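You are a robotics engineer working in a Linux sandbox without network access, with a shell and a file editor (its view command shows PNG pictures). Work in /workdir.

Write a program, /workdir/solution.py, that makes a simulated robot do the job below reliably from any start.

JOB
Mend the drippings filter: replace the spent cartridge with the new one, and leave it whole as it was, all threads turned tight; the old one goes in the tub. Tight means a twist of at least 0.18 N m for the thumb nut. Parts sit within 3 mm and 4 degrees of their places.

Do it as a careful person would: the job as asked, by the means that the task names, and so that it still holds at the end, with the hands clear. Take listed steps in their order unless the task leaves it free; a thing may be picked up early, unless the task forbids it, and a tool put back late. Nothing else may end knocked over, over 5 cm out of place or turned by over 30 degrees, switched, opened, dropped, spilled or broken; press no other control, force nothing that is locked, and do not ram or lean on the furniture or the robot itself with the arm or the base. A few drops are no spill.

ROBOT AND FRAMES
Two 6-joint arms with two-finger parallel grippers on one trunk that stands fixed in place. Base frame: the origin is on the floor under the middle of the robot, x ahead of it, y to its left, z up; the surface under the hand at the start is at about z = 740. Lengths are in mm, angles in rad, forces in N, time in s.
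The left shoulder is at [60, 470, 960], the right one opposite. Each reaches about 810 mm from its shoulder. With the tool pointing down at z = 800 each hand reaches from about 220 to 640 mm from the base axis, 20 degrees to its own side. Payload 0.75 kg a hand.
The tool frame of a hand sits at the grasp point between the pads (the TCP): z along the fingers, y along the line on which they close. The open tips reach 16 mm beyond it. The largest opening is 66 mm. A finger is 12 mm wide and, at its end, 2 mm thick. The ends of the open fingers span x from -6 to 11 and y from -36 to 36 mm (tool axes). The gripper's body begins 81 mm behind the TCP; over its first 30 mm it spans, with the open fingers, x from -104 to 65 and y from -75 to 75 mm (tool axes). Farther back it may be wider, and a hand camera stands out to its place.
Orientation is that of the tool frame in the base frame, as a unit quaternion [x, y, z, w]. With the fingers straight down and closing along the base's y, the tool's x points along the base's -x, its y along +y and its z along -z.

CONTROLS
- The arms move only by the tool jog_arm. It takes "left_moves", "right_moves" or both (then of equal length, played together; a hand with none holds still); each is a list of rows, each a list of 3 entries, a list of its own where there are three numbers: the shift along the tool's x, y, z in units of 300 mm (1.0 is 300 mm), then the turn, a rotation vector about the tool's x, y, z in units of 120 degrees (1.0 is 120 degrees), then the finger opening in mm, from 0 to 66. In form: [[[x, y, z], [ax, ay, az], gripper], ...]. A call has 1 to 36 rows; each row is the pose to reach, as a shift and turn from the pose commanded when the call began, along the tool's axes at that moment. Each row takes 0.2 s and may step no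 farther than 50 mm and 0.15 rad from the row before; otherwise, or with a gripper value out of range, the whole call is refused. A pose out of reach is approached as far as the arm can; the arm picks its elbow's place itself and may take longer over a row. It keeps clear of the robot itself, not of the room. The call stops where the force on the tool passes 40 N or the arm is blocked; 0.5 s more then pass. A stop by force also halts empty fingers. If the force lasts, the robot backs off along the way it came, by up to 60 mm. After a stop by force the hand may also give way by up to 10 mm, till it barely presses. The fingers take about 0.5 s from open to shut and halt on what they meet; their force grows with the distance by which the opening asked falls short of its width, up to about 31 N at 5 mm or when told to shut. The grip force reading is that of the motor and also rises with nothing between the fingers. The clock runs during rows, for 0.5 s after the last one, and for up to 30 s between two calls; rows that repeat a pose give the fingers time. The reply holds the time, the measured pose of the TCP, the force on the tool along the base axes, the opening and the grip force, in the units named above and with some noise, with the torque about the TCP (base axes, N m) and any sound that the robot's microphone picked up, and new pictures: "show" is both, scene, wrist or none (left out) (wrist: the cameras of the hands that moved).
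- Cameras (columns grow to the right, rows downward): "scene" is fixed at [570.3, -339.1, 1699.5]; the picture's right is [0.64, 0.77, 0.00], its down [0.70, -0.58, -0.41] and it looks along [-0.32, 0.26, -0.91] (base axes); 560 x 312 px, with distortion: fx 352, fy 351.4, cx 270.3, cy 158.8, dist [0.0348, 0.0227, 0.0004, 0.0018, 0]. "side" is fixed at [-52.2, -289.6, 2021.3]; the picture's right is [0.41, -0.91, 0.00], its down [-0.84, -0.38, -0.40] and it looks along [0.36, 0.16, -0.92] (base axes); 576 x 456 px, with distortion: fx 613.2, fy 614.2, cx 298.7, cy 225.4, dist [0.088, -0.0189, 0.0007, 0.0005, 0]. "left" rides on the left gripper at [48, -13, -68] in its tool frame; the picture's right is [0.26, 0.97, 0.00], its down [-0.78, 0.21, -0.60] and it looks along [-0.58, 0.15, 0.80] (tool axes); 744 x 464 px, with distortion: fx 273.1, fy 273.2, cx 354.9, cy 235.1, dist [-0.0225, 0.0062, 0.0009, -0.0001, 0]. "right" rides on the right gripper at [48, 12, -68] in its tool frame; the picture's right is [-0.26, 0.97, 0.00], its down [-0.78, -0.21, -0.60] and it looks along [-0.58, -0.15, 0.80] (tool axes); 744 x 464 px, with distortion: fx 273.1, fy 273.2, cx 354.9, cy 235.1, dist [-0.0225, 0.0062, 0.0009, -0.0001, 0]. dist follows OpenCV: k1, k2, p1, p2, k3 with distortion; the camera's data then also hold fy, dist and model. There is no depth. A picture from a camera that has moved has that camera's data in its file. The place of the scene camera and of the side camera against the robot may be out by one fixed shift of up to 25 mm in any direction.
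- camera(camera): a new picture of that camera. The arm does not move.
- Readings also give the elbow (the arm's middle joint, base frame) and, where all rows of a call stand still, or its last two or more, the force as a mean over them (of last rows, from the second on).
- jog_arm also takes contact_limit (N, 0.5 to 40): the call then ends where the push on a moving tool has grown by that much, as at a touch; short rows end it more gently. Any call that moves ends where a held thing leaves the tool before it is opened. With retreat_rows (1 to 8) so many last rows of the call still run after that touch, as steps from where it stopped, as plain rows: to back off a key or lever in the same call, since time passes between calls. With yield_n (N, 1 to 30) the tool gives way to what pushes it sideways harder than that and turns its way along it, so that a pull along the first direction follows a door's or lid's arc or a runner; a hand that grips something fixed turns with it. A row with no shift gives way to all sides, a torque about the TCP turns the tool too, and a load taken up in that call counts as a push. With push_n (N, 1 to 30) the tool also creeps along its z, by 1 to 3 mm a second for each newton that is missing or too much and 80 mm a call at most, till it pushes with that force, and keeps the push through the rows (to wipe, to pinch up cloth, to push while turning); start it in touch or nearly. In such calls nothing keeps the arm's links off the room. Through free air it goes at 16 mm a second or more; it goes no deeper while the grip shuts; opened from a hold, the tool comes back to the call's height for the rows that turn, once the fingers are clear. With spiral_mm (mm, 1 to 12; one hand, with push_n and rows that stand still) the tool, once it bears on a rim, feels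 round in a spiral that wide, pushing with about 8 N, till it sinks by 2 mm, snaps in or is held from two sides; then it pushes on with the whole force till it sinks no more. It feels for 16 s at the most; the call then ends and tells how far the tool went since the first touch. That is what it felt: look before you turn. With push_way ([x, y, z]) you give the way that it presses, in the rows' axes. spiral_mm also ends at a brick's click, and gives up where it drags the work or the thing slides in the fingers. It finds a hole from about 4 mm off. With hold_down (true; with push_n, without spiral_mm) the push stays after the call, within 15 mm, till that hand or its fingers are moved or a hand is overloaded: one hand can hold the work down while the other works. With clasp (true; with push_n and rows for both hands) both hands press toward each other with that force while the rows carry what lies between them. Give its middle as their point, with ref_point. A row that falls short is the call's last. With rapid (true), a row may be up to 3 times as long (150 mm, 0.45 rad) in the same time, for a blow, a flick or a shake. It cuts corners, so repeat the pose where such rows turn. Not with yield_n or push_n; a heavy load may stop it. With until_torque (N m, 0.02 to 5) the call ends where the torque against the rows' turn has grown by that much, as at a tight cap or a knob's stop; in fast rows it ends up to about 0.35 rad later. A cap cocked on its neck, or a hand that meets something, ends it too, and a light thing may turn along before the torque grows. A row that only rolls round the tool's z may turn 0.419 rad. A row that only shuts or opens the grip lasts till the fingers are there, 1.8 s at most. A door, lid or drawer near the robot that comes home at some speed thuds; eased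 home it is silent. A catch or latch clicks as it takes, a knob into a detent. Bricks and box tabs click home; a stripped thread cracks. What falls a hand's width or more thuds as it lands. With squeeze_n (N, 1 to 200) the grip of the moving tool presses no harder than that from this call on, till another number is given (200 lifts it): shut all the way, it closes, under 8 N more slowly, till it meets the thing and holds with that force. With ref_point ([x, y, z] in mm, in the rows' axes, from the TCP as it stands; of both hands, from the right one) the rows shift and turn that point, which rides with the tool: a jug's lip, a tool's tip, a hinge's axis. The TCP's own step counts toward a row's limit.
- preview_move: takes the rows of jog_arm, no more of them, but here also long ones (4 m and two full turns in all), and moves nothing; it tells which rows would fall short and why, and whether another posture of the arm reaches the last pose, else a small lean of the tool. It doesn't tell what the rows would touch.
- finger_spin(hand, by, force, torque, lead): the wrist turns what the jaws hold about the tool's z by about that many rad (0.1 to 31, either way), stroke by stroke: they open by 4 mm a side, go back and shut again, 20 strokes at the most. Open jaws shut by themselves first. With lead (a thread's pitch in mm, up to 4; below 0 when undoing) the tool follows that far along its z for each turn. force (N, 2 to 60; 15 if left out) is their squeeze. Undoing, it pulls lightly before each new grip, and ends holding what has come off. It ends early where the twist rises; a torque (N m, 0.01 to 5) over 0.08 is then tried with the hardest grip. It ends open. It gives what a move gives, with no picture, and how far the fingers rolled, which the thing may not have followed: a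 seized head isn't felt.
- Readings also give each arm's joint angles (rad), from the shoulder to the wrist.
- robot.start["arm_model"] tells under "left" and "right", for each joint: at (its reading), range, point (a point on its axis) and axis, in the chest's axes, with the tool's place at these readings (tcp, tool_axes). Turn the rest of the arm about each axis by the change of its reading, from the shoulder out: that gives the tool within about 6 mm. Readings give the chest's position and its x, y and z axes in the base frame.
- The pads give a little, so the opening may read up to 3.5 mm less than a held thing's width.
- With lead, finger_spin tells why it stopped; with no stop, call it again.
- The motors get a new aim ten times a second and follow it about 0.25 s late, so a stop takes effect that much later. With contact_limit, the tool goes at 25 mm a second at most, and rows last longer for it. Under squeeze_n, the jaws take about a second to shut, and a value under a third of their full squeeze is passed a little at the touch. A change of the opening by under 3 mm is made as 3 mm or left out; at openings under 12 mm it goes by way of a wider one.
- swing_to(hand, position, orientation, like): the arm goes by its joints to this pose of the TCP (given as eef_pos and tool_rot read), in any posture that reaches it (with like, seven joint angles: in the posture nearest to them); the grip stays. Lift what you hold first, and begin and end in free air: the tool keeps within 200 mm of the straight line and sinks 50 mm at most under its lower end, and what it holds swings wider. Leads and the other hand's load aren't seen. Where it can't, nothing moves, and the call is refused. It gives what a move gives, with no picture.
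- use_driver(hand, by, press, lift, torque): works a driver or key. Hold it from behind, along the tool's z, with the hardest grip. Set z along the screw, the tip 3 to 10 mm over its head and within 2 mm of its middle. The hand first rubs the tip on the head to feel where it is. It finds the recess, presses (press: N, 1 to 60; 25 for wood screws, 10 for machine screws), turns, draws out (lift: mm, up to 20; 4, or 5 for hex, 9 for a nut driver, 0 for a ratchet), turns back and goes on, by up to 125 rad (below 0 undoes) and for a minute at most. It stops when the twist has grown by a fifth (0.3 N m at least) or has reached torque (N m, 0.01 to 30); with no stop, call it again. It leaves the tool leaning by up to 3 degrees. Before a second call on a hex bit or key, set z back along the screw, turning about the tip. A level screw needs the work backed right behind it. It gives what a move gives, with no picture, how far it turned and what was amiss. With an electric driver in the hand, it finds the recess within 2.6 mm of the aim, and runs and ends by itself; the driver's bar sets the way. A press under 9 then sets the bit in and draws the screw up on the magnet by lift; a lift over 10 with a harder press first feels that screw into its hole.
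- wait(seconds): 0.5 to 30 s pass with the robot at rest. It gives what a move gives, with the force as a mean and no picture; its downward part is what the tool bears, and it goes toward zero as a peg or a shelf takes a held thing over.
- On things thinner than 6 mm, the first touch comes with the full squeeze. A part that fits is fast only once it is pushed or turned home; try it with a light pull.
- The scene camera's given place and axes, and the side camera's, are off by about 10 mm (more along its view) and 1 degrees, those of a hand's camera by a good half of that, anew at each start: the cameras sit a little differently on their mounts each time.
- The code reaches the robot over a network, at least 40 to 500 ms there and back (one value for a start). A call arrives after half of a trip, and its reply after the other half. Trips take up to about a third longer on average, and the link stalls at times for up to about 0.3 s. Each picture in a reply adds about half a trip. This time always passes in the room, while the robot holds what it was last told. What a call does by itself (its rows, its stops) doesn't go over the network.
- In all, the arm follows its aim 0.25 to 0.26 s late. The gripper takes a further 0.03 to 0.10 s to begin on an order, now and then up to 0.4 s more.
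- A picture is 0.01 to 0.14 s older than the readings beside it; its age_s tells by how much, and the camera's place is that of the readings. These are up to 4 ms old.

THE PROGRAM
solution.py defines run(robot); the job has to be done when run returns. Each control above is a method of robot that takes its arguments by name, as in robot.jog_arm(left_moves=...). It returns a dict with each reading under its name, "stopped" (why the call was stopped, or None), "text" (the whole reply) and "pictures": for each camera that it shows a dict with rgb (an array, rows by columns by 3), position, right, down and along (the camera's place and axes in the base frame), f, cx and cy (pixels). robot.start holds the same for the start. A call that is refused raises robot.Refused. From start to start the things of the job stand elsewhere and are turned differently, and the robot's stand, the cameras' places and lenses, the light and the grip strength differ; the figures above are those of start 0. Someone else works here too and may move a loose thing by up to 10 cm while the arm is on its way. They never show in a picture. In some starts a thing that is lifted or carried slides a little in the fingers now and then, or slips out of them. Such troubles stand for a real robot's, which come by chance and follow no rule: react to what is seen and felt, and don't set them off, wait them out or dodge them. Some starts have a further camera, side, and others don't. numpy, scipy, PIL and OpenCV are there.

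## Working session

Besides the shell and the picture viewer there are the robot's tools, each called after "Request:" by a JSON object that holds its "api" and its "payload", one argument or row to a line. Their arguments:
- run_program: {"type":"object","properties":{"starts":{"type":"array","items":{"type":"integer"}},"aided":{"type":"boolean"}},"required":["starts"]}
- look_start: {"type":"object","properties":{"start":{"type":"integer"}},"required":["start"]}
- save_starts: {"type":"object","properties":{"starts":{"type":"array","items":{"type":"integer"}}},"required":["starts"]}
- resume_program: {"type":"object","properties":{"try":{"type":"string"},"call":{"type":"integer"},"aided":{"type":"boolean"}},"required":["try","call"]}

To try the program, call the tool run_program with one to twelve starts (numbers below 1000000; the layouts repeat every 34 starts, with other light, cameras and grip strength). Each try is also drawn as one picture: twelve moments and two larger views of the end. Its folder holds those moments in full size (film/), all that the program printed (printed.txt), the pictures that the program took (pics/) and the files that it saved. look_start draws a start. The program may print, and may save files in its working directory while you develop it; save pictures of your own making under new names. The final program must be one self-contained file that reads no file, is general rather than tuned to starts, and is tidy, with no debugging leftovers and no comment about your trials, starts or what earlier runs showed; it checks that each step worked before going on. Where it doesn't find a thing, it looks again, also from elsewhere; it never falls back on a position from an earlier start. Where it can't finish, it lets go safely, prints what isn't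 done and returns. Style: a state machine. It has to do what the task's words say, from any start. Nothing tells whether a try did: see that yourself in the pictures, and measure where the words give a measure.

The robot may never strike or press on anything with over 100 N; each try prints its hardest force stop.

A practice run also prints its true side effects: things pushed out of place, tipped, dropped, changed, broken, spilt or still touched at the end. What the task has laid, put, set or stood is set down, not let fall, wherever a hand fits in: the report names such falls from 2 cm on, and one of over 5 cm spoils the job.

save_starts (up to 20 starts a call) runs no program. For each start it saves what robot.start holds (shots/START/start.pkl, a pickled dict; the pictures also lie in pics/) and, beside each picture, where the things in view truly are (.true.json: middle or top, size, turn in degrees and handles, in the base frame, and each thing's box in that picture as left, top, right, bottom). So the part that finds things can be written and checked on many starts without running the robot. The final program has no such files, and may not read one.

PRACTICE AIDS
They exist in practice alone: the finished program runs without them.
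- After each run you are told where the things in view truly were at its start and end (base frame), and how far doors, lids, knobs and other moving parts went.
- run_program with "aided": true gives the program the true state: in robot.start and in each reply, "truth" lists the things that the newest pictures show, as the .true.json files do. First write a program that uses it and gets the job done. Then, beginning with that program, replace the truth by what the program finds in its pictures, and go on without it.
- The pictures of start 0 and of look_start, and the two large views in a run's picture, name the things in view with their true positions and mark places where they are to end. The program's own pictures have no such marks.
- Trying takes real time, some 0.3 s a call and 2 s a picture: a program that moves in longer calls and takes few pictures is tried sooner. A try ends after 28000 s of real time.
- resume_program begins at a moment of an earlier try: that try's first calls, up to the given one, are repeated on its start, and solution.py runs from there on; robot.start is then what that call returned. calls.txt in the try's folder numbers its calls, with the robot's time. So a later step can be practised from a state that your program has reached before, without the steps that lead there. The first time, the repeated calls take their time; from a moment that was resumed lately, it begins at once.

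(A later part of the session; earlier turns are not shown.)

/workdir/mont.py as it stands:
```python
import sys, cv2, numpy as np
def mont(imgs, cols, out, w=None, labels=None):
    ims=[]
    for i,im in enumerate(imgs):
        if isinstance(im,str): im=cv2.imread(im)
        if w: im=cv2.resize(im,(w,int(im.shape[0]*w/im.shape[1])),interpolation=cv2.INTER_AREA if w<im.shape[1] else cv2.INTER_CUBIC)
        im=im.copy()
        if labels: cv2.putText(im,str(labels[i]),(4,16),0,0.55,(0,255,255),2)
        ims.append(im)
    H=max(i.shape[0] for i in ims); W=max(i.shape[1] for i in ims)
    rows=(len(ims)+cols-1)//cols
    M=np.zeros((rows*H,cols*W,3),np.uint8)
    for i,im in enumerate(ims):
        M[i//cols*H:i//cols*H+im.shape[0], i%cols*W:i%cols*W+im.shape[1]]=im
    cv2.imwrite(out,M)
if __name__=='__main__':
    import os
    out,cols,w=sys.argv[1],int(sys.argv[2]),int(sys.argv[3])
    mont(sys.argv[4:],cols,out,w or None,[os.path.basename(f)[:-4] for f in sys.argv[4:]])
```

```bash
cd /workdir && cat src/10_vision.py
```

```text
import itertools
import math
from dataclasses import dataclass
from enum import Enum, auto

import cv2
import numpy as np
from scipy.optimize import least_squares
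from scipy.spatial.transform import Rotation

UP = np.array([0.0, 0.0, 1.0])


# ------------------------------------------------------------------ geometry

def unit(v):
    v = np.asarray(v, float)
    return v / np.linalg.norm(v, axis=-1, keepdims=True)


def turn(vector):
    """Rotation matrix of a rotation vector."""
    return Rotation.from_rotvec(vector).as_matrix()


def turn_of(matrix):
    """Rotation vector of a rotation matrix."""
    return Rotation.from_matrix(matrix).as_rotvec()


def swing(a, b):
    """The least rotation that takes direction a to direction b."""
    axis = np.cross(a, b)
    size = np.linalg.norm(axis)
    return turn(axis / size * math.atan2(size, np.dot(a, b))) if size > 1e-9 else np.eye(3)


def degrees_between(a, b):
    return math.degrees(math.atan2(np.linalg.norm(np.cross(a, b)), np.dot(a, b)))


def across(axis):
    """Two unit vectors square to an axis and to each other."""
    u = unit(np.cross(axis, [1.0, 0, 0] if abs(axis[0]) < 0.8 else [0, 1.0, 0]))
    return u, np.cross(axis, u)


@dataclass
class Frame:
    """A position and axes (as columns)."""
    p: np.ndarray
    R: np.ndarray

    def __matmul__(self, other):
        if isinstance(other, Axis):
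            return Axis(self.p + self.R @ other.p, self.R @ other.a)
        return Frame(self.p + self.R @ other.p, self.R @ other.R)

    def inverse(self):
        return Frame(-self.R.T @ self.p, self.R.T)

    def shifted(self, by):
        return Frame(self.p + np.asarray(by, float), self.R)


@dataclass
class Axis:
    """Where a round part is: the middle of its foot and its upward direction."""
    p: np.ndarray
    a: np.ndarray

    def at(self, height):
        return self.p + height * self.a

    def raised(self, height):
        return Axis(self.at(height), self.a)


# ------------------------------------------------------------------ pictures

class View:
    """A picture with its lens, taken from a given frame (columns: right, down, along)."""

    def __init__(self, picture, frame=None):
        self.rgb = np.ascontiguousarray(picture["rgb"])
        self.height, self.width = self.rgb.shape[:2]
        self.focal = np.array([picture["f"], picture.get("fy", picture["f"])], float)
        self.centre = np.array([picture["cx"], picture["cy"]], float)
        self.dist = np.array(picture.get("dist", np.zeros(5)), float)
        if frame is None:
            axes = np.array([picture["right"], picture["down"], picture["along"]], float).T
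            frame = Frame(np.array(picture["position"], float), turn(turn_of(axes)))
        self.frame = frame
        self.hidden = np.zeros((self.height, self.width), np.uint8)
        light = np.percentile(self.rgb, 80)
        self.tone = np.sqrt(cv2.GaussianBlur(self.rgb.astype(np.float32), (0, 0), 0.7) / light + 0.04)
        self.tone = self.tone.astype(np.float32)
        self._slopes = {}

    def project(self, points):
        q = (np.asarray(points, float) - self.frame.p) @ self.frame.R
        depth = np.maximum(q[..., 2], 1.0)
        x, y = np.clip(q[..., 0] / depth, -3, 3), np.clip(q[..., 1] / depth, -3, 3)
        k1, k2, p1, p2, k3 = self.dist
        s = x * x + y * y
        gain = 1 + s * (k1 + s * (k2 + s * k3))
        return np.stack([x * gain + 2 * p1 * x * y + p2 * (s + 2 * x * x),
                         y * gain + 2 * p2 * x * y + p1 * (s + 2 * y * y)], -1) * self.focal + self.centre

    def rays(self, pixels):
        lens = np.array([[self.focal[0], 0, self.centre[0]], [0, self.focal[1], self.centre[1]], [0, 0, 1]])
        flat = cv2.undistortPoints(np.asarray(pixels, float).reshape(-1, 1, 2), lens, self.dist).reshape(-1, 2)
        return unit(np.c_[flat, np.ones(len(flat))] @ self.frame.R.T)

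    def on_level(self, pixels, z):
        rays = self.rays(pixels)
        return self.frame.p + rays * ((z - self.frame.p[2]) / np.minimum(rays[:, 2:], -1e-3))

    def shows(self, pixels, margin=3):
        u, v = np.round(pixels[..., 0]).astype(int), np.round(pixels[..., 1]).astype(int)
        inside = (u >= margin) & (u < self.width - margin) & (v >= margin) & (v < self.height - margin)
        return inside & (self.hidden[np.clip(v, 0, self.height - 1), np.clip(u, 0, self.width - 1)] == 0)

    def covers(self, points, farthest=650):
        """Which points lie in the picture, near enough to be made out."""
        way = points - self.frame.p
        return self.shows(self.project(points)) & (way @ self.frame.R[:, 2] > 30) & (np.linalg.norm(way, axis=-1) < farthest)

    def tint(self):
        """How much bluer (above 0) or yellower (below 0) each pixel is than the room."""
        rgb = cv2.GaussianBlur(self.rgb.astype(np.float32), (0, 0), 1.5) + 6
        blue, bright = np.log(rgb[..., 2] / rgb[..., 0]), rgb.sum(2)
        return blue - np.median(blue[bright >= np.median(bright)])

    def hide(self, corners, grow=5):
        """Marks the outline of a convex body as not showing the scene."""
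        outline = cv2.convexHull(np.round(self.project(corners)).astype(np.int32))
        cv2.fillConvexPoly(self.hidden, outline, 1)
        cv2.polylines(self.hidden, [outline], True, 1, grow)

    @staticmethod
    def sample(image, pixels):
        flat = pixels.reshape(-1, 2).astype(np.float32)
        count = len(flat)
        flat = np.resize(flat, ((count // 1000 + 1) * 1000, 2)).reshape(-1, 1000, 2)
        found = cv2.remap(image, flat, None, cv2.INTER_LINEAR, borderMode=cv2.BORDER_REPLICATE)
        return found.reshape((-1,) + image.shape[2:])[:count].reshape(pixels.shape[:-1] + image.shape[2:])

    def slopes(self, blur):
        """Structure tensor of the colour slopes: xx, xy, yy."""
        if blur not in self._slopes:
            gx = cv2.Sobel(self.tone, cv2.CV_32F, 1, 0, scale=0.125)
            gy = cv2.Sobel(self.tone, cv2.CV_32F, 0, 1, scale=0.125)
            tensor = np.dstack([(gx * gx).mean(2), (gx * gy).mean(2), (gy * gy).mean(2)])
            size = tensor[..., 0] + tensor[..., 2]
            tensor = tensor / (size + EDGE_SLOPE ** 2)[..., None]
            tensor[self.hidden > 0] = 0
            self._slopes[blur] = cv2.GaussianBlur(tensor, (0, 0), blur) if blur else tensor
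        return self._slopes[blur]

    def edge_score(self, pixels, normals, blur):
        """How much of an edge square to each normal lies at each pixel, from -1 to 1."""
        t = self.sample(self.slopes(blur), pixels)
        nx, ny = normals[..., 0], normals[..., 1]
        return (t[..., 0] - t[..., 2]) * (nx * nx - ny * ny) + 4 * t[..., 1] * nx * ny

    def find_edges(self, pixels, normals, reach, brighter=False):
        """Offset and slope of the likeliest edge along each normal."""
        steps = np.arange(-reach - 1, reach + 1.01, 0.5)
        profile = self.sample(self.tone, pixels[:, None] + normals[:, None] * steps[:, None])
        change = profile[:, 2:] - profile[:, :-2]
        slope = change.mean(2) if brighter else np.sqrt((change ** 2).mean(2))
        low, mid, high = slope[:, :-2], slope[:, 1:-1], slope[:, 2:]
        steps = steps[2:-2]
        merit = (mid >= low) * (mid > high) * np.sqrt(np.maximum(mid, 0)) * np.exp(-0.5 * (steps / reach * 1.3) ** 2)
        best = (np.arange(len(pixels)), merit.argmax(1))
        shift = 0.25 * (low[best] - high[best]) / np.minimum(low[best] - 2 * mid[best] + high[best], -1e-6)
        return steps[best[1]] + np.clip(shift, -0.5, 0.5), mid[best] * (merit[best] > 0)

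    def normals(self, points, tangents):
        pixels = self.project(points)
        along = unit(self.project(points + 0.1 * tangents) - pixels + 1e-9)
        return pixels, np.stack([-along[..., 1], along[..., 0]], -1)


EDGE_SLOPE = 0.015

# ------------------------------------------------- the fingers in a hand's camera

# Straight outline edges of the finger on the tool's +y side (y counts from its pad).
FINGER_EDGES = (((14.31, 13.9, -12), (9.08, 2.69, 14), 20),
                ((7.5, 0, 15.62), (1.0, -0.1, 15.41), 10),
                ((-2.22, 0.25, 12), (-13.89, 3.5, -20), 20),
                ((-13.89, 3.5, -20), (-22.99, 6.01, -45), 12))
FINGER_BODIES = (np.array([(9, 0, 15.8), (-1, 0, 15.8), (9, 2.2, 15.8), (20, 5.5, -40), (20, 25, -40),
                           (-26, 6, -55), (-26, 25, -55)], float),
                 np.array([(x, y, z) for y in (5.5, 25) for x, z in
                           ((20, -40), (26, -44), (30, -51), (29, -58), (23, -64), (22, -70), (-26, -55))], float))


def finger_points(points, gap, side):
    return (points + [0, gap / 2, 0]) * [1, side, 1]


def finger_outline(gap):
    """Points of both fingers' outlines with tangents that leave the finger on one side."""
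    points, tangents = [], []
    for side in (-1, 1):
        for start, end, count in FINGER_EDGES:
            points.append(finger_points(np.linspace(start, end, count), gap, side))
            tangents.append(np.tile(unit(np.subtract(end, start)) * [side, 1, side], (count, 1)))
    return np.vstack(points), np.vstack(tangents)


def find_mount(nominal, shots):
    """The camera's true frame on its gripper, from pictures of the fingers at known openings."""
    views = [(View(picture, nominal), finger_outline(gap)) for picture, gap in shots]

    def mount(v):
        return Frame(nominal.p + v[:3], turn(np.radians(v[3:])) @ nominal.R)

    view, (points, tangents) = views[0]
    grey = cv2.GaussianBlur(view.tone.mean(2), (0, 0), 2)
    grid = np.mgrid[-15:15.1:1.5, -15:15.1:1.5, -15:15.1:1.5].reshape(3, -1).T
    pixels, normals = view.normals(points[::2] - grid[:, None], tangents[::2])
    contrast = view.sample(grey, pixels + 3 * normals) - view.sample(grey, pixels - 3 * normals)
    v = np.r_[grid[np.clip(contrast, 0, 0.25).sum(1).argmax()], 0, 0, 0]
    for reach in (8, 5, 3, 2, 2):
        found = []
        for view, (points, tangents) in views:
            view.frame = mount(v)
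            pixels, normals = view.normals(points, tangents)
            offset, slope = view.find_edges(pixels, normals, reach, brighter=True)
            good = (slope > 0.02) & view.shows(pixels)
            found.append((view, points[good], (pixels + normals * offset[:, None])[good], normals[good]))

        def misses(v):
            out = []
            for view, points, edges, normals in found:
                view.frame = mount(v)
                out.append(((view.project(points) - edges) * normals).sum(1) / 0.4)
            return np.concatenate(out + [v / [6, 6, 6, 0.5, 0.5, 0.5]])

        v = least_squares(misses, v, loss="cauchy", f_scale=reach / 2).x
    return mount(v), np.sum(np.abs(misses(v)[:-6]) < 2) / sum(len(outline[0]) for _, outline in views)


# ------------------------------------------------------------------ round parts

@dataclass(frozen=True)
class Shape:
    """A turned part. Edges: (radius, height); walls: (radius, foot, top); solids: (bore, radius, foot, top)."""
    edges: tuple
    walls: tuple = ()
    solids: tuple = ()

    def raised(self, by):
        return Shape(tuple((r, z + by) for r, z in self.edges),
                     tuple((r, a + by, b + by) for r, a, b in self.walls),
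                     tuple((i, r, a + by, b + by) for i, r, a, b in self.solids))

    def bulk(self):
        """The shape as something that only hides what lies behind it."""
        return Shape((), (), self.solids)

    def __add__(self, other):
        return Shape(self.edges + other.edges, self.walls + other.walls, self.solids + other.solids)

    def covers(self, place, points, eye, grow=0.0):
        """Which points this shape hides from an eye."""
        start, way = points - place.p, eye - points
        z0, dz = start @ place.a, way @ place.a
        dz = np.where(np.abs(dz) < 1e-6, 1e-6, dz)
        flat0, flat = start - z0[:, None] * place.a, way - dz[:, None] * place.a
        nearest = -(flat0 * flat).sum(1) / ((flat * flat).sum(1) + 1e-9)
        covered = np.zeros(len(points), bool)
        for bore, radius, foot, top in self.solids:
            ends = np.array([(foot - grow - z0) / dz, (top + grow - z0) / dz])
            first, last = np.maximum(ends.min(0), 0), np.minimum(ends.max(0), 1)
            r_first, r_last, r_least = (np.linalg.norm(flat0 + t[:, None] * flat, axis=1)
                                        for t in (first, last, np.clip(nearest, first, last)))
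            covered |= (first < last) & (r_least < radius + grow) & (np.maximum(r_first, r_last) > bore - grow)
        return covered

    def outline(self, place, view, others=(), spacing=4.0):
        """Points and tangents of the edges that a view shows."""
        u, v = across(place.a)
        to_eye = view.frame.p - place.p
        step = spacing * np.linalg.norm(view.frame.p - place.at(self.edges[0][1])) / view.focal[0]
        points, tangents = [], []
        for radius, z in self.edges:
            angle = np.linspace(0, 2 * np.pi, int(np.clip(2 * np.pi * radius / step, 20, 160)), endpoint=False)
            cos, sin = np.cos(angle)[:, None], np.sin(angle)[:, None]
            points.append(place.at(z) + radius * (cos * u + sin * v))
            tangents.append(cos * v - sin * u)
        flat = to_eye - (to_eye @ place.a) * place.a
        distance = np.linalg.norm(flat)
        for radius, foot, top in self.walls:
            if distance > 1.1 * radius:
                cos = radius / distance
                slant = distance / np.linalg.norm(to_eye - foot * place.a)
                heights = np.linspace(foot, top, int(np.clip((top - foot) * slant / step, 2, 40)) + 2)[1:-1]
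                for side in (-1, 1):
                    out = cos * unit(flat) + side * math.sqrt(1 - cos * cos) * np.cross(place.a, unit(flat))
                    points.append(place.p + radius * out + heights[:, None] * place.a)
                    tangents.append(np.tile(place.a, (len(heights), 1)))
        points, tangents = np.vstack(points), np.vstack(tangents)
        seen = ~self.covers(place, points, view.frame.p, -0.3) & ((points - view.frame.p) @ view.frame.R[:, 2] > 15)
        for shape, other in others:
            seen &= ~shape.covers(other, points, view.frame.p, 1.0)
        return points[seen], tangents[seen]


@dataclass
class Fit:
    place: Axis
    share: float
    count: int
    spread: np.ndarray = None

    @property
    def good(self):
        return self.share > 0.45 and self.count >= 25


def refine(shape, place, views, expected, loose, tilt, others=(), reaches=(5, 3, 2, 1.5)):
    """Pulls a part's place onto the edges. It is expected within loose mm and tilt degrees of a place."""
    pivot = shape.edges[0][1]
    firm = np.r_[np.ones(3) / loose, np.ones(2) / math.radians(tilt)]
    for reach in reaches:
        u, v = across(place.a)
        middle = place.at(pivot)
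        rows, misses, weights, count = [], [], [], 0
        for view in views:
            points, tangents = shape.outline(place, view, others)
            pixels, normals = view.normals(points, tangents)
            seen = view.shows(pixels)
            if seen.sum() < 4:
                continue
            points, pixels, normals = points[seen], pixels[seen], normals[seen]
            offset, slope = view.find_edges(pixels, normals, reach)
            moves = list(np.eye(3)) + [np.cross(u, points - middle), np.cross(v, points - middle)]
            rows.append(np.array([((view.project(points + 1e-3 * m) - pixels) * normals).sum(1) * 1e3 for m in moves]).T)
            misses.append(offset)
            aligned = view.edge_score(pixels + normals * offset[:, None], normals, 0.8) > 0.08
            weights.append(slope ** 2 / (slope ** 2 + EDGE_SLOPE ** 2) * aligned)
            count += len(points)
        if count < 8:
            return Fit(place, 0.0, 0)
        rows, misses, weights = np.vstack(rows), np.concatenate(misses), np.concatenate(weights)
        lean = np.cross(place.a, expected.a)
        pull = np.r_[expected.at(pivot) - middle, lean @ u, lean @ v]
        step = np.zeros(5)
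        for scale in (reach, reach / 2, reach / 3, reach / 3):
            trust = weights / (1 + ((misses - rows @ step) / scale) ** 2) ** 2
            normal = rows.T @ (rows * trust[:, None]) + np.diag(firm ** 2)
            step = np.linalg.solve(normal, rows.T @ (trust * misses) + firm ** 2 * pull)
        axis = turn(step[3] * u + step[4] * v) @ place.a
        place = Axis(middle + step[:3] - pivot * axis, axis)
    agreeing = weights / (1 + ((misses - rows @ step) / 0.8) ** 4)
    return Fit(place, float(agreeing.mean()), count, np.sqrt(np.diag(np.linalg.inv(normal))))


def locate(shape, expected, view, within, tilt, others=(), tries=5):
    """Searches a view for a part that lies within so many mm (level, up) of the expected place."""
    within = np.broadcast_to(np.asarray(within, float), 2)
    pivot = expected.at(shape.edges[0][1])
    pixel = np.linalg.norm(pivot - view.frame.p) / view.focal[0]
    step = max(2.0 * pixel, within[0] / 16)
    level = np.arange(-math.floor(within[0] / step), math.floor(within[0] / step) + 1) * step
    lifts = np.linspace(-within[1], within[1], 2 * min(round(within[1] / step / 1.5), 5) + 1) * (within[1] > step)
    u, v = across(expected.a)
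    grid = np.array([a * u + b * v + c * expected.a for a in level for b in level for c in lifts
                     if math.hypot(a, b) <= within[0] + step / 2])
    points, tangents = shape.outline(expected, view, others)
    if len(points) < 8:
        return Fit(expected, 0.0, 0)
    pick = slice(None, None, max(1, len(points) // 140))
    _, normals = view.normals(points[pick], tangents[pick])
    pixels = view.project(points[pick] + grid[:, None])
    seen = view.shows(pixels)
    score = (view.edge_score(pixels, normals, round(0.6 * step / pixel, 1)) * seen).sum(1) / (seen.sum(1) + 0.3 * seen.shape[1])
    fits = []
    for _ in range(tries):
        best = score.argmax()
        if score[best] < 0:
            break
        guess = Axis(expected.p + grid[best], expected.a)
        fits.append(refine(shape, guess, [view], expected, np.r_[within[0], within[0], within[1]], tilt, others,
                           (max(5, 1.5 * step / pixel), 4, 3, 2, 1.5)))
        score[np.linalg.norm(grid - grid[best], axis=1) < 2.6 * step] = -1
    most = max([fit.count for fit in fits] + [1])
    return max(fits, key=lambda fit: fit.share * min(1, fit.count / most / 0.7), default=Fit(expected, 0.0, 0))


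def scan(shape, view, level, others=(), tries=5):
    """The likeliest places, in all that a view shows, of a part that stands on a level."""
    radius, height = shape.edges[0]
    grid = level_grid(level + height).reshape(-1, 3)
    grid = grid[view.covers(grid)]
    if not len(grid):
        return []
    angle = np.linspace(0, 2 * np.pi, 24, endpoint=False)
    out = np.c_[np.cos(angle), np.sin(angle), 0 * angle]
    pixels, normals = view.normals(grid[:, None] + radius * out, np.cross(UP, out))
    score = (view.edge_score(pixels, normals, 1.5) * view.shows(pixels)).mean(1)
    fits = []
    for _ in range(tries):
        guess = Axis(grid[score.argmax()] - height * UP, UP)
        fits.append(refine(shape, guess, [view], guess, np.array([8, 8, 4]), 1.5, others, (7, 5, 3, 2, 1.5)))
        score[np.linalg.norm(grid - guess.at(height), axis=1) < 15] = -1
    return fits


def level_grid(z):
    """Points over the whole working area at a height, CELL mm apart."""
    x, y = np.mgrid[120:720:CELL, -600:600:CELL]
    return np.dstack([x, y, np.full(x.shape, z)])


CELL = 4.0
```

```bash
cd /workdir && cat src/30_parts.py && cat src/90_dev.py && cat lg.sh ed.py dv.py
```

```text
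# ------------------------------------------------------------------ the filter's parts

@dataclass(frozen=True, eq=False)
class Part:
    """A part of the filter. Its own heights count from its foot; seat and entry from the crock's step."""
    name: str
    shape: Shape
    radius: float
    height: float
    seat: float         # where its foot is when it is in place
    entry: float        # where its foot is when it meets what guides it there
    band: float         # the height at which the pads take it
    pad: tuple          # where that point of its axis then lies, in the left tool's frame
    width: float        # the fingers' gap when they hold it
    opening: float
    leans: tuple = (0, 15, 30, 40)
    yaws: tuple = (0, -20, 20, -40, 40, -70, 70)

    @property
    def on_rod(self):
        return self.entry == ROD_TIP

    def grasp(self, foot, R, side):
        """The tool's frame that holds the part when its foot is at a point."""
        return Frame(foot + self.band * UP - R @ (np.array(self.pad) * [1, side, 1]), R)


STEP_HEIGHT, ROD_TIP, NUT_TRAVEL = 88.0, 64.0, 6.2
CROCK = Shape(((63, -8.2), (50.9, -8.2), (48.6, 0)), (), ((0, 62, -88, -8.2), (0, 48.5, -8, 0), (0, 27.6, 0, 5.5)))
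SEAL = Shape(((28.1, 5.1), (28.1, 0.2)))
CARTRIDGE = Shape(((26, 34), (26, 0.3), (26, 31), (3.8, 34)), ((26, 3, 31),), ((0, 25.5, 0, 34),))

LID = Part("filter lid",
           Shape(((58, 9.5), (13.7, 39.5), (14.7, 28.4)), ((14.3, 29, 39),),
                 ((0, 14, 29, 39), (0, 57.8, 8, 9.5), (0, 35, 8, 14))),
           58.5, 40, 97, 105, 34, (3, 0, 4), 28.8, 56)
BASKET = Part("strainer basket",
              Shape(((58.4, 28.5), (47.7, 28.5), (43.5, 3), (7, 25.7), (6.8, 3)), ((7, 3.5, 25.5),),
                    ((47.7, 58.3, 25.5, 28.5), (0, 7, 3, 25.7), (45, 48, 0.5, 25.5), (0, 45, 0.5, 3))),
              58.5, 28.5, 76.5, 102, 18, (3, 0, 6.5), 13.0, 38)
SLEEVE = Part("hopper sleeve",
              Shape(((54.4, 110), (53.1, 109.9), (51.8, 108.4), (54.7, 0.3), (52, 0.2)), ((54.4, 5, 105),),
                    ((51.9, 54.4, 0, 108.4),)),
              54.5, 110, -8.2, 0, 102, (3, -53.3, 0), 3.2, 32, (0,), (0, 30, 60, 90))
NUT = Part("thumb nut",
           Shape(((14.1, 14.5), (13.8, 5.8), (3.2, 15.2)), ((14, 6, 14),), ((0, 13.6, 5.8, 14.5),)),
           14.5, 15, 52, ROD_TIP, 10, (3, 0, 6.5), 26.2, 42, (0,))
DISC = Part("clamp disc",
            Shape(((28.2, 3.1), (28.3, 0.1), (11, 12), (11, 3.2)), ((11, 3.5, 11.5),), ((0, 27.8, 0, 3), (0, 10.8, 3, 12))),
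            28.5, 12, 40, ROD_TIP, 8, (3, 0, 11.5), 21.6, 42, (0,))
SPENT = Part("spent cartridge", CARTRIDGE, 26.5, 34, 6, ROD_TIP, 22, (3, 0, 5), 51.2, 66)
NEW = Part("new cartridge", CARTRIDGE, 26.5, 34, 6, ROD_TIP, 22, (3, 0, 5), 51.2, 66)

WHOLE = (LID.shape.raised(LID.seat) + Shape(((63, -8.2), (55, -7.7)), (), ((0, 54.3, -8, 105),)) + CROCK.bulk())
TUB_RADIUS, TUB_FLOOR, TUB_HEIGHT = 88.0, 4.0, 40.0
LEAFLET_HALF, LEAFLET_BACK, LEAFLET_HEIGHT = 210.0, 135.0, 265.0


# ------------------------------------------------------------------ finding things

def find_whole_filter(view):
    """The closed filter, by its blue lid; the place is that of the crock's step."""
    blue = ((view.tint() > 0.45) & (view.hidden == 0)).astype(np.uint8)
    _, _, stats, middles = cv2.connectedComponentsWithStats(blue)
    for k in 1 + np.argsort(-stats[1:, cv2.CC_STAT_AREA])[:3]:
        guess = view.on_level(middles[k], TABLE_ABOUT + STEP_HEIGHT + LID.entry)[0] - 8 * UP
        if stats[k, cv2.CC_STAT_AREA] > 150 and np.linalg.norm(guess - view.frame.p) < 600:
            step = locate(LID.shape, Axis(guess, UP), view, (40, 30), 6, tries=6).place.raised(-LID.seat)
            fit = refine(WHOLE, step, [view], step, 10, 5, reaches=(9, 6, 4, 3, 2, 1.5))
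            if fit.share > 0.6 and fit.count > 80:
                return fit.place
    return None


def find_tub(views, table, others=()):
    """The middle of the yellow tub's floor: upright lines through it are yellow at both ends in every view."""
    ends = np.array([level_grid(table + TUB_FLOOR), level_grid(table + TUB_HEIGHT)])
    votes = np.zeros(ends.shape[1:3])
    for view in views:
        yellow, seen = view.sample(view.tint(), view.project(ends)) < -0.6, view.covers(ends, 900)
        for shape, place in others:
            seen &= ~shape.covers(place, ends.reshape(-1, 3), view.frame.p, 2.0).reshape(seen.shape)
        near = (550 / np.linalg.norm(ends[1] - view.frame.p, axis=2)) ** 2
        votes += near * ((yellow & seen).all(0) * 1.0 - (~yellow & seen).any(0))
    votes = np.clip(votes, -1, 1).astype(np.float32)
    cells = np.mgrid[-104:105:CELL, -104:105:CELL].transpose(1, 2, 0)
    best, middle = 0.4, None
    for yaw in np.radians(np.arange(0, 90, 6)):
        out = np.abs(cells @ turn(UP * yaw)[:2, :2]).max(2)
        inside, around = out < 60, (out > 64) & (out < 80)
        kernel = (2 * inside / inside.sum() - around / around.sum()) / 3
        score = cv2.filter2D(votes, -1, kernel.astype(np.float32), borderType=cv2.BORDER_CONSTANT)
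        if score.max() > best:
            best, middle = score.max(), ends[0].reshape(-1, 3)[score.argmax()]
    return middle


def find_leaflet(views, table):
    """The frame at the middle of the leaning leaflet's foot, with x pointing behind it."""
    corners = np.array([(0, -LEAFLET_HALF, 1), (0, LEAFLET_HALF, 1), (LEAFLET_BACK, LEAFLET_HALF, LEAFLET_HEIGHT),
                        (LEAFLET_BACK, -LEAFLET_HALF, LEAFLET_HEIGHT)])
    sides = np.roll(corners, -1, 0) - corners
    outline = np.vstack([corners + sides * (k + 0.5) / 12 for k in range(12)])
    tangents = np.tile(unit(sides), (12, 1))

    def best_of(middle, spans, steps, blur):
        x, y, yaws = (m + np.arange(-span, span + 1e-6, step) for m, span, step in zip(middle, spans, steps))
        feet = np.array([(a, b, table) for a in x for b in y])
        scores = np.zeros((len(yaws), len(feet)))
        for row, R in zip(scores, turn(np.outer(np.radians(yaws), UP))):
            for view in views:
                pixels, normals = view.normals(feet[:, None] + outline @ R.T, tangents @ R.T)
                row += (view.edge_score(pixels, normals, blur) * view.shows(pixels)).mean(1) / len(views)
        row, column = np.unravel_index(scores.argmax(), scores.shape)
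        return (*feet[column, :2], yaws[row]), scores.max()

    rough, _ = best_of((580, 0, 0), (180, 252, 36), (10, 14, 3), 3)
    (x, y, yaw), score = best_of(rough, (9, 12, 2), (3, 4, 1), 1.5)
    return Frame(np.array([x, y, table]), turn(UP * math.radians(yaw))) if score > 0.15 else None


def find_bare_table(views, table):
    """A map of where some view shows a good patch of plain, light surface."""
    grid = level_grid(table)
    bare, near, patch = np.zeros(grid.shape[:2], np.uint8), np.ones((3, 3)), disc_of(36)
    for view in views:
        top = view.sample(cv2.GaussianBlur(view.tone, (0, 0), 1.0), view.project(grid))
        rough = (cv2.dilate(top, near) - cv2.erode(top, near)).max(2)
        plain = view.covers(grid) & (rough < 0.055) & (top.mean(2) > 0.65)
        bare |= cv2.morphologyEx(plain.astype(np.uint8), cv2.MORPH_OPEN, patch)
    return bare


def disc_of(radius):
    size = 2 * round(radius / CELL) + 1
    return cv2.getStructuringElement(cv2.MORPH_ELLIPSE, (size, size))


def fit_joint_errors(arms, sightings):
    """Sets the arms' reading errors so that all sightings show one upright filter; gives its place."""
    def misses(values):
        errors, step = dict(zip(arms, values[3:].reshape(-1, 6))), values[:3]
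        out = [values[3:] / math.radians(1.3), [(step[2] - STEP_HEIGHT - TABLE_ABOUT) / 3]]
        for arm, q, seen in sightings:
            place = arm.true_tool(q, errors[arm]) @ seen
            loose = 0.6 + np.linalg.norm(seen.at(LID.seat)) / 200
            out.append(np.r_[(place.at(LID.seat) - LID.seat * UP - step) / loose, place.a[:2] / math.radians(0.3)])
        return np.concatenate(out)

    arm, q, seen = sightings[0]
    start = np.concatenate([(arm.true_tool(q, arm.errors) @ seen).p] + [arm.errors for arm in arms])
    values = least_squares(misses, start, loss="soft_l1", x_scale=[1] * 3 + [0.01] * (len(start) - 3)).x
    for arm, errors in zip(arms, values[3:].reshape(-1, 6)):
        arm.errors = errors
    return Axis(values[:3], UP)


TABLE_ABOUT = 740.0


# ---- dev wrapper
import pickle, time, sys, traceback
class Spy:
    def __init__(s, robot):
        s.robot = robot; s.start = robot.start; s.Refused = robot.Refused; s.log = []; s.txt = []; s.job = None; s.fits = []; s.T = {}
    def say(s, *a): s.txt.append(' '.join(str(np.round(x, 2)) if isinstance(x, (np.ndarray, float)) else str(x) for x in a))
    def __getattr__(s, name):
        def call(**kw):
            r = getattr(s.robot, name)(**kw)
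            h = kw.get('hand') or ('left' if 'left_moves' in kw else 'right' if 'right_moves' in kw else None)
            arms = {a.name: (a.errors.copy(), a.mount.p, a.mount.R, a.friction.copy(), a.opening, a.aim.copy(), kw) for a in s.job.arms}
            s.log.append((name, h, {**r, 'pictures': {c: {k: v for k, v in p.items() if k != 'rgb'} for c, p in (r.get('pictures') or {}).items()}}, arms))
            if h:
                s.job.link.state.update(r)
                a = [a for a in s.job.arms if a.name == h][0]; T = a.tool
                s.say(len(s.log), h[0], ' '.join(str(len(v)) if 'moves' in k else f'{k}={v}' for k, v in kw.items()), 't', r['time_s'], np.round(T.p, 1), np.round(np.degrees(T.R[:2, 2]), 1), 'F', np.round(r[h + '_wrist_force']).astype(int), 'Tz', r[h + '_ft_torque'][2], 'roll %.2f' % a.q[5], 'gap', r[h + '_finger_gap'], r['stopped'] or '', ' '.join(l for l in r['text'].split('\n') if not l.startswith(('left_', 'right_', 'chest', 'time', 'left joints', 'right joints'))))
            if r.get('pictures'):
                for t in r.get('truth', []):
                    if 'centre' in t:
                        now = (t['centre'], t.get('yaw'), t.get('tilt'))
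                        if s.T.get(t['name']) != now: s.say('      truth', t['name'], *now)
                        s.T[t['name']] = now
            return r
        return call
    def dump(s):
        pickle.dump((s.log, s.start['arm_model']), open('log2.pkl', 'wb')); pickle.dump(s.fits, open('fits.pkl', 'wb'))
        open('log.txt', 'w').write('\n'.join(s.txt) + '\n')
def run(robot):
    global locate
    np.set_printoptions(suppress=True, linewidth=200)
    g = Spy(robot); J = g.job = Job(g); plain = locate
    def flat(sh): return (sh.edges, sh.walls, sh.solids)
    def locate(shape, expected, view, within, tilt, others=(), tries=5):
        f = plain(shape, expected, view, within, tilt, others, tries); who = sys._getframe(1).f_code.co_name
        g.fits.append((len(g.log), who, flat(shape), (expected.p, expected.a), (f.place.p, f.place.a), f.share, f.count, [(flat(s), (p.p, p.a)) for s, p in others], within, tilt))
        g.say('    fit', who, 'share %.2f/%d' % (f.share, f.count), np.round(f.place.p, 1), np.round(np.degrees(f.place.a[:2]), 1), 'moved', np.round(f.place.p - expected.p, 1), '' if f.good else 'BAD')
        return f
    step = J.step; t0 = time.process_time()
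    def logged(state):
        m = J.move; n = len(J.setbacks); w = J.world
        g.say('==', state.name, *((m.part.name, m.arm.name, m.lean, 'yaw %.0f %.0f' % (m.pick_yaw, m.put_yaw), m.to.name, np.round(m.foot)) if m and state.name == 'APPROACH' else (m.part.name,) if m and state.name != 'CHOOSE' else ()), 'rise %.1f' % w.rise)
        out = step(state)
        if state.name == 'SURVEY' and w.filter: g.say('== world', w.filter.p, 'tub', w.tub, 'new', w.places.get(NEW) and w.places[NEW].p, 'leaflet', w.leaflet and w.leaflet.p, *[np.degrees(a.errors) for a in J.arms])
        if len(J.setbacks) > n: g.say('== SETBACK', J.setbacks[-1]); print('setback at call', len(g.log), state.name, J.setbacks[-1])
        return out
    J.step = logged
    try: J.run()
    finally: g.say('== cpu', time.process_time() - t0); g.dump(); locate = plain
#!/bin/bash
# lg.sh RUN FROM TO : log lines from call FROM to call TO
awk -v a=${2:-0} -v b=${3:-99999} '/^[0-9]/{n=$1} n>=a&&n<=b' /workdir/runs/$1/log.txt | sed -E 's/ +/ /g; s/\[ /[/g; s/ \]/]/g; s/show=wrist/PIC/; s/squeeze_n=/sq/; s/ share//; s/truth/T/; s/ None//g' | grep -v -E "T (tub|scrap|kit|label|drippings filter|green|red)" | cut -c1-${4:-170}
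def sub(f,*pairs):
    f='/workdir/src/'+f; s=open(f).read()
    for a,b in zip(pairs[::2],pairs[1::2]):
        assert s.count(a)==1,(f,a,s.count(a)); s=s.replace(a,b)
    open(f,'w').write(s)
def block(f,start,end,new):
    f='/workdir/src/'+f; s=open(f).read(); assert s.count(start)==1,(start,s.count(start)); i=s.index(start); j=s.index(end,i+1)
    open(f,'w').write(s[:i]+new+s[j:])
import pickle, glob, json, sys
exec(''.join(open(f'/workdir/src/{f}.py').read() for f in('10_vision','20_arm','30_parts','40_world')))
np.set_printoptions(suppress=True,linewidth=170,precision=2)
from mont import mont
_src=open('/workdir/dev.py').read()
exec(_src[_src.index('def draw'):_src.index('def load')]); exec(_src[_src.index('def rzmap'):_src.index("exec(open('/workdir/src/20")])
class _L: pass
class Run:
    def __init__(s,name):
        s.dir=f'/workdir/runs/{name}'; s.log,s.model=pickle.load(open(s.dir+'/log2.pkl','rb'))
        s.pics=dict(zip([i+1 for i,l in enumerate(s.log) if l[2]['pictures']],[f for f in sorted(glob.glob(s.dir+'/pics/*.png'),key=lambda f:int(f.split('/')[-1].split('_')[0])) if '/000_' not in f]))
        s.fits=[dict(call=c,who=w,shape=Shape(*sh),expected=Axis(*e),place=Axis(*p),share=a,count=n,others=[(Shape(*x),Axis(*y)) for x,y in o],within=wi,tilt=t) for c,w,sh,e,p,a,n,o,wi,t in pickle.load(open(s.dir+'/fits.pkl','rb'))]
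    def arm(s,call):
        name,h,st,arms=s.log[call-1]; l=_L(); l.state=dict(st,arm_model=s.model); a=Arm(l,h); a.errors=arms[h][0]; a.mount=Frame(*arms[h][1:3]); a.friction=arms[h][3]; a.aim=arms[h][5]; return a
    def view(s,call):
        a=s.arm(call); pic=dict(s.log[call-1][2]['pictures'][a.name],rgb=cv2.imread(s.pics[call])[:,:,::-1]); v=a.view_of(pic); v.arm=a; v.truth={t['name']:t for t in s.log[call-1][2].get('truth',[]) if 'centre' in t}; return v
    def show(s,calls,out='/workdir/tmp/m.png',cols=2,scale=1,who=None):
        ims=[draw(s.view(c),[(f['shape'],f['place'],f['others']) for f in s.fits if f['call']==c and (who is None or f['who']==who)],scale) for c in calls]
        mont(ims,cols,out,None,calls)
```

```bash
cd /workdir && ls runs | tail -8 && ls runs/024_start12 && grep -n "==" runs/024_start12/log.txt | cut -c1-150 | tail -60; cat shots/12/pics/*scene*.true.json | head -c 3000
```

```text
022_start4
022_start6
023_start0
023_start12
023_start5
024_start0
024_start12
024_start5
calls.txt
film
film.png
fits.pkl
log.txt
log2.pkl
pics
printed.txt
solution.py
52:== APPROACH filter lid left 0 yaw -46 -26 TABLE [488. 264. 740.] rise 0.0
61:== GRASP filter lid rise 0.0
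68:== SET_DOWN filter lid rise 0.0
77:== RELEASE filter lid rise 0.0
84:== CHOOSE rise 0.0
85:== APPROACH strainer basket left 0 yaw -46 -15 TABLE [328. 280. 740.] rise 0.0
94:== GRASP strainer basket rise 0.0
101:== SET_DOWN strainer basket rise 0.0
110:== RELEASE strainer basket rise 0.0
117:== CHOOSE rise 0.0
118:== APPROACH hopper sleeve left 0 yaw -16 -10 TABLE [424. 408. 740.] rise 0.0
131:== GRASP hopper sleeve rise 0.0
138:== SET_DOWN hopper sleeve rise 0.0
150:== RELEASE hopper sleeve rise 0.0
157:== CHOOSE rise 0.0
158:== APPROACH thumb nut left 0 yaw -46 -10 TABLE [584. 376. 740.] rise 0.0
167:== UNSCREW thumb nut rise 0.7
271:== GRASP thumb nut rise 6.5
279:== SET_DOWN thumb nut rise 6.5
287:== RELEASE thumb nut rise 6.5
294:== CHOOSE rise 6.2
295:== APPROACH clamp disc left 0 yaw -46 18 TABLE [568. 456. 740.] rise 6.2
304:== GRASP clamp disc rise 6.2
311:== SET_DOWN clamp disc rise 6.2
320:== RELEASE clamp disc rise 6.2
327:== CHOOSE rise 6.2
328:== APPROACH spent cartridge left 30 yaw -86 -71 TUB [ 280. -172.  744.] rise 6.2
337:== GRASP spent cartridge rise 6.2
345:== SET_DOWN spent cartridge rise 6.2
355:== RELEASE spent cartridge rise 6.2
363:== CHOOSE rise 6.2
364:== APPROACH new cartridge right 0 yaw 25 102 TABLE [296. -24. 740.] rise 6.2
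372:== GRASP new cartridge rise 6.2
380:== SET_DOWN new cartridge rise 6.2
388:== RELEASE new cartridge rise 6.2
395:== CHOOSE rise 6.2
396:== APPROACH new cartridge left 0 yaw -84 -46 FILTER [400. 112. 834.] rise 6.2
404:== GRASP new cartridge rise 6.2
411:== MOUNT new cartridge rise 6.2
437:== RELEASE new cartridge rise 6.2
445:== CHOOSE rise 6.2
446:== APPROACH clamp disc left 0 yaw 18 -46 FILTER [400. 113. 867.] rise 6.2
453:== GRASP clamp disc rise 6.2
461:== MOUNT clamp disc rise 6.2
478:== RELEASE clamp disc rise 6.2
486:== CHOOSE rise 6.2
487:== APPROACH thumb nut left 0 yaw -10 -46 FILTER [400. 113. 880.] rise 6.2
494:== GRASP thumb nut rise 6.2
501:== MOUNT thumb nut rise 6.2
514:== RELEASE thumb nut rise 6.2
523:== CHOOSE rise 6.3
524:== APPROACH thumb nut left 0 yaw -46 -46 FILTER [400. 113. 879.] rise 6.3
533:== TIGHTEN thumb nut rise 6.3
686:== CHOOSE rise 0.0
687:== APPROACH hopper sleeve left 0 yaw -9 -16 FILTER [400. 114. 820.] rise 0.0
695:== SETBACK the hopper sleeve isn't where it was
696:== SEARCH hopper sleeve rise 0.0
697:== SETBACK not found
698:== GIVE_UP hopper sleeve rise 0.0
699:== cpu 44.98
{"time_s": 0.0, "things": [{"name": "drippings crock", "centre": [398.0, 119.0, 816.0], "size": [127.0, 127.0, 152.0], "yaw": -155.0, "tilt": 0, "foot_top_z": [740.0, 892.0], "box": [228, 191, 287, 245]}, {"name": "new cartridge", "centre": [421.0, -105.0, 757.0], "size": [53.0, 51.0, 34.0], "yaw": 80.0, "tilt": 0, "foot_top_z": [740.0, 774.0], "box": [205, 147, 226, 170]}, {"name": "hopper sleeve", "centre": [398.0, 119.0, 875.0], "size": [109.0, 109.0, 110.0], "yaw": -155.0, "tilt": 0, "foot_top_z": [820.0, 930.0], "box": [229, 175, 284, 222]}, {"name": "strainer basket", "centre": [398.0, 119.0, 918.0], "size": [117.0, 117.0, 28.0], "yaw": -155.0, "tilt":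 0, "foot_top_z": [904.0, 933.0], "box": [227, 170, 286, 189]}, {"name": "filter lid", "centre": [398.0, 119.0, 945.0], "size": [116.0, 116.0, 39.0], "yaw": -155.0, "tilt": 0, "foot_top_z": [925.0, 965.0], "box": [226, 144, 286, 189]}, {"name": "scrap", "top": [280.0, -168.0, 744.0], "size": [124.0, 114.0], "yaw": -103.0}, {"name": "tub", "centre": [280.0, -168.0, 760.0], "size": [130.0, 120.0, 40.0], "yaw": -103.0, "tilt": 0, "foot_top_z": [740.0, 780.0], "box": [231, 107, 280, 148]}]}
```

View /workdir/start0/pics/000_side.png

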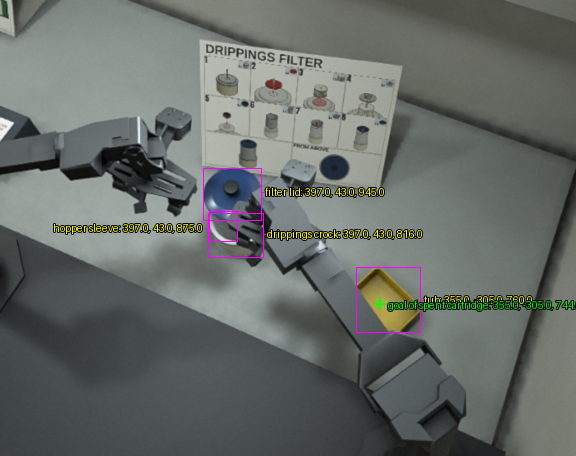

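```bash
cd /workdir && ./lg.sh 024_start12 494 545 190; echo ...; ./lg.sh 024_start12 575 700 150 | head -150
```

```text
...
```

```bash
cd /workdir && ls -la runs/024_start12/ | head -20; head -c 600 runs/024_start12/log.txt; echo; grep -c . runs/024_start12/log.txt; sed -n 530,560p runs/024_start12/log.txt | cut -c1-200
```

```text
total 3364
drwxr-xr-x  4 agent agent    4096 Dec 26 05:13 .
drwxr-xr-x 52 agent agent    4096 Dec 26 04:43 ..
-rw-r--r--  1 agent agent    8530 Jan  1  1970 calls.txt
drwxr-xr-x  2 agent agent    4096 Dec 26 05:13 film
-rw-r--r--  1 agent agent 1225058 Jan  1  1970 film.png
-rw-r--r--  1 agent agent   51358 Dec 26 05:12 fits.pkl
-rw-r--r--  1 agent agent   59088 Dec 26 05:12 log.txt
-rw-r--r--  1 agent agent 1989701 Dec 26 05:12 log2.pkl
drwxr-xr-x  2 agent agent    4096 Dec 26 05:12 pics
-rw-r--r--  1 agent agent     167 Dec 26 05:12 printed.txt
-rw-r--r--  1 agent agent   75594 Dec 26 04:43 solution.py
== SURVEY rise 0.0
1 l 14 t 3.6 [ 239.   378.7 1088. ] [-0.4  0.4] F [ 7 -4  4] Tz 0.03 roll 0.21 gap 66.1  
2 r 17 t 8.1 [ 241.  -379.6 1088.6] [-0.1 -0.3] F [6 4 4] Tz -0.04 roll 0.21 gap 66.1  
3 l 6 t 10.3 [ 269.7  289.8 1090. ] [ 0.1 -0. ] F [-6  6 -5] Tz -0.03 roll 0.27 gap 66.1  
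4 l 2 squeeze_n=200 t 12.0 [ 270.4  288.8 1090.1] [ 0.3 -0.2] F [-3  2 -1] Tz 0.05 roll 0.27 gap 44.1  
5 l 1 show=wrist t 13.3 [ 270.5  288.7 1090.1] [ 0.3 -0.2] F [-3  2 -1] Tz 0.01 roll 0.27 gap 44.1  
      truth drippings crock [398.0, 119.0, 816.0] -155.0 0
      truth new cartridge [421.0, -105.0, 757.0]
699
308 l 1 show=wrist t 629.4 [401.7 110.9 917.3] [-0.9  1.1] F [ 0 -1  4] Tz -0.02 roll 0.01 gap 42.2  
    fit see_filter share 0.74/309 [400.1 113.2 827.4] [ 0.4 -0.6] moved [0.3 0.1 0.3] 
    fit see share 0.70/118 [400.  112.9 885.7] [ 0.7 -0.7] moved [-0.5  0.3  0.1] 
== TIGHTEN thumb nut rise 6.3
309 l 2 squeeze_n=200 t 631.3 [401.  110.9 915.9] [-1.1  0.9] F [ 2 -2  6] Tz -0.03 roll 0.01 gap 38.0  
310 l 7 t 633.6 [401.6 111.1 914.9] [-1.1  1. ] F [-3  2  3] Tz -0.01 roll 2.59 gap 38.0  
311 l 3 t 635.2 [400.5 113.3 900.3] [-0.3  0.5] F [ 12 -12   0] Tz 0.05 roll 2.60 gap 38.0  
312 l 1 t 636.5 [400.1 112.4 900.7] [-0.3  0.3] F [ 2 -2  0] Tz 0.01 roll 2.59 gap 38.0  
313 l 2 squeeze_n=200 t 638.1 [400.3 112.4 900.8] [-0.3  0.1] F [ 3 -3  0] Tz 0.02 roll 2.59 gap 27.0  
314 l 2 t 639.6 [400.5 112.6 900.7] [-0.2 -0. ] F [ 8 -9 17] Tz 0.03 roll 2.59 gap 27.0  
315 l 13 until_torque=0.1 t 643.2 [400.6 112.9 899.6] [-0.4 -0. ] F [ 6 -7 13] Tz 0.04 roll -2.58 gap 27.0  
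316 l 1 show=wrist t 644.4 [400.6 112.9 899.6] [-0.4 -0. ] F [ 7 -6 14] Tz 0.12 roll -2.59 gap 27.0  
      truth thumb nut [398.0, 119.0, 893.0] 71.0 0
    fit see_filter share 0.66/301 [400.5 112.7 828.3] [ 0.7 -0.5] moved [ 0.4 -0.5  0.8] 
    fit see share 0.62/92 [400.2 112.9 885.1] [ 0.2 -0.6] moved [-1.   0.7 -0.6] 
317 l 1 t 646.0 [400.3 112.6 899.6] [-0.3 -0. ] F [-10   9  -4] Tz -0.01 roll -2.59 gap 27.0  
318 l 2 squeeze_n=200 t 648.5 [400.5 112.8 899.5] [-0.3  0. ] F [ 2 -3  1] Tz -0.01 roll -2.59 gap 38.0  
319 l 13 t 652.1 [400.5 112.5 899.8] [-0.3 -0. ] F [ 0 -1 -1] Tz 0.05 roll 2.59 gap 38.0  
320 l 2 squeeze_n=200 t 653.7 [400.4 112.4 899.7] [-0.3 -0. ] F [-4  2  0] Tz -0.07 roll 2.60 gap 27.4  
321 l 2 t 655.2 [400.7 112.7 899.7] [-0.2 -0.1] F [ 7 -8 18] Tz 0.0 roll 2.60 gap 27.4  
322 l 13 until_torque=0.1 t 661.2 [400.7 112.9 898.8] [-0.3 -0.1] F [ 0  1 10] Tz 0.05 roll -2.59 gap 27.4  
323 l 1 show=wrist t 662.4 [400.7 112.8 898.8] [-0.3 -0.1] F [ 0  1 10] Tz 0.1 roll -2.59 gap 27.4  
      truth thumb nut [398.0, 119.0, 892.0] 135.0 0
    fit see_filter share 0.63/306 [400.2 112.9 828.4] [-0.7  0.4] moved [-0.3  0.2  0.1] 
    fit see share 0.62/95 [400.7 112.5 884.6] [-0.5  0.2] moved [ 1.1 -0.7  0.3] 
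324 l 1 t 664.2 [400.5 112.5 898.7] [-0.2 -0. ] F [-9  9  0] Tz -0.01 roll -2.59 gap 27.4  
325 l 2 squeeze_n=200 t 666.6 [400.6 112.6 898.6] [-0.2 -0. ] F [ 2 -3  2] Tz 0.03 roll -2.59 gap 38.4  
326 l 13 t 670.2 [400.6 112.4 898.9] [-0.2 -0.1] F [-1  1 -1] Tz 0.02 roll 2.59 gap 38.4  
327 l 2 squeeze_n=200 t 671.8 [400.2 112.1 898.8] [-0.3 -0.2] F [-3  2 -1] Tz -0.08 roll 2.60 gap 27.0  
328 l 2 t 673.3 [400.5 112.5 898.9] [-0.3 -0.1] F [ 5 -6 14] Tz 0.0 roll 2.60 gap 27.0  
329 l 13 until_torque=0.1 t 678.9 [401.1 112.8 897.8] [-0.2 -0.3] F [ 5 -4 12] Tz 0.02 roll -2.59 gap 27.0  
```

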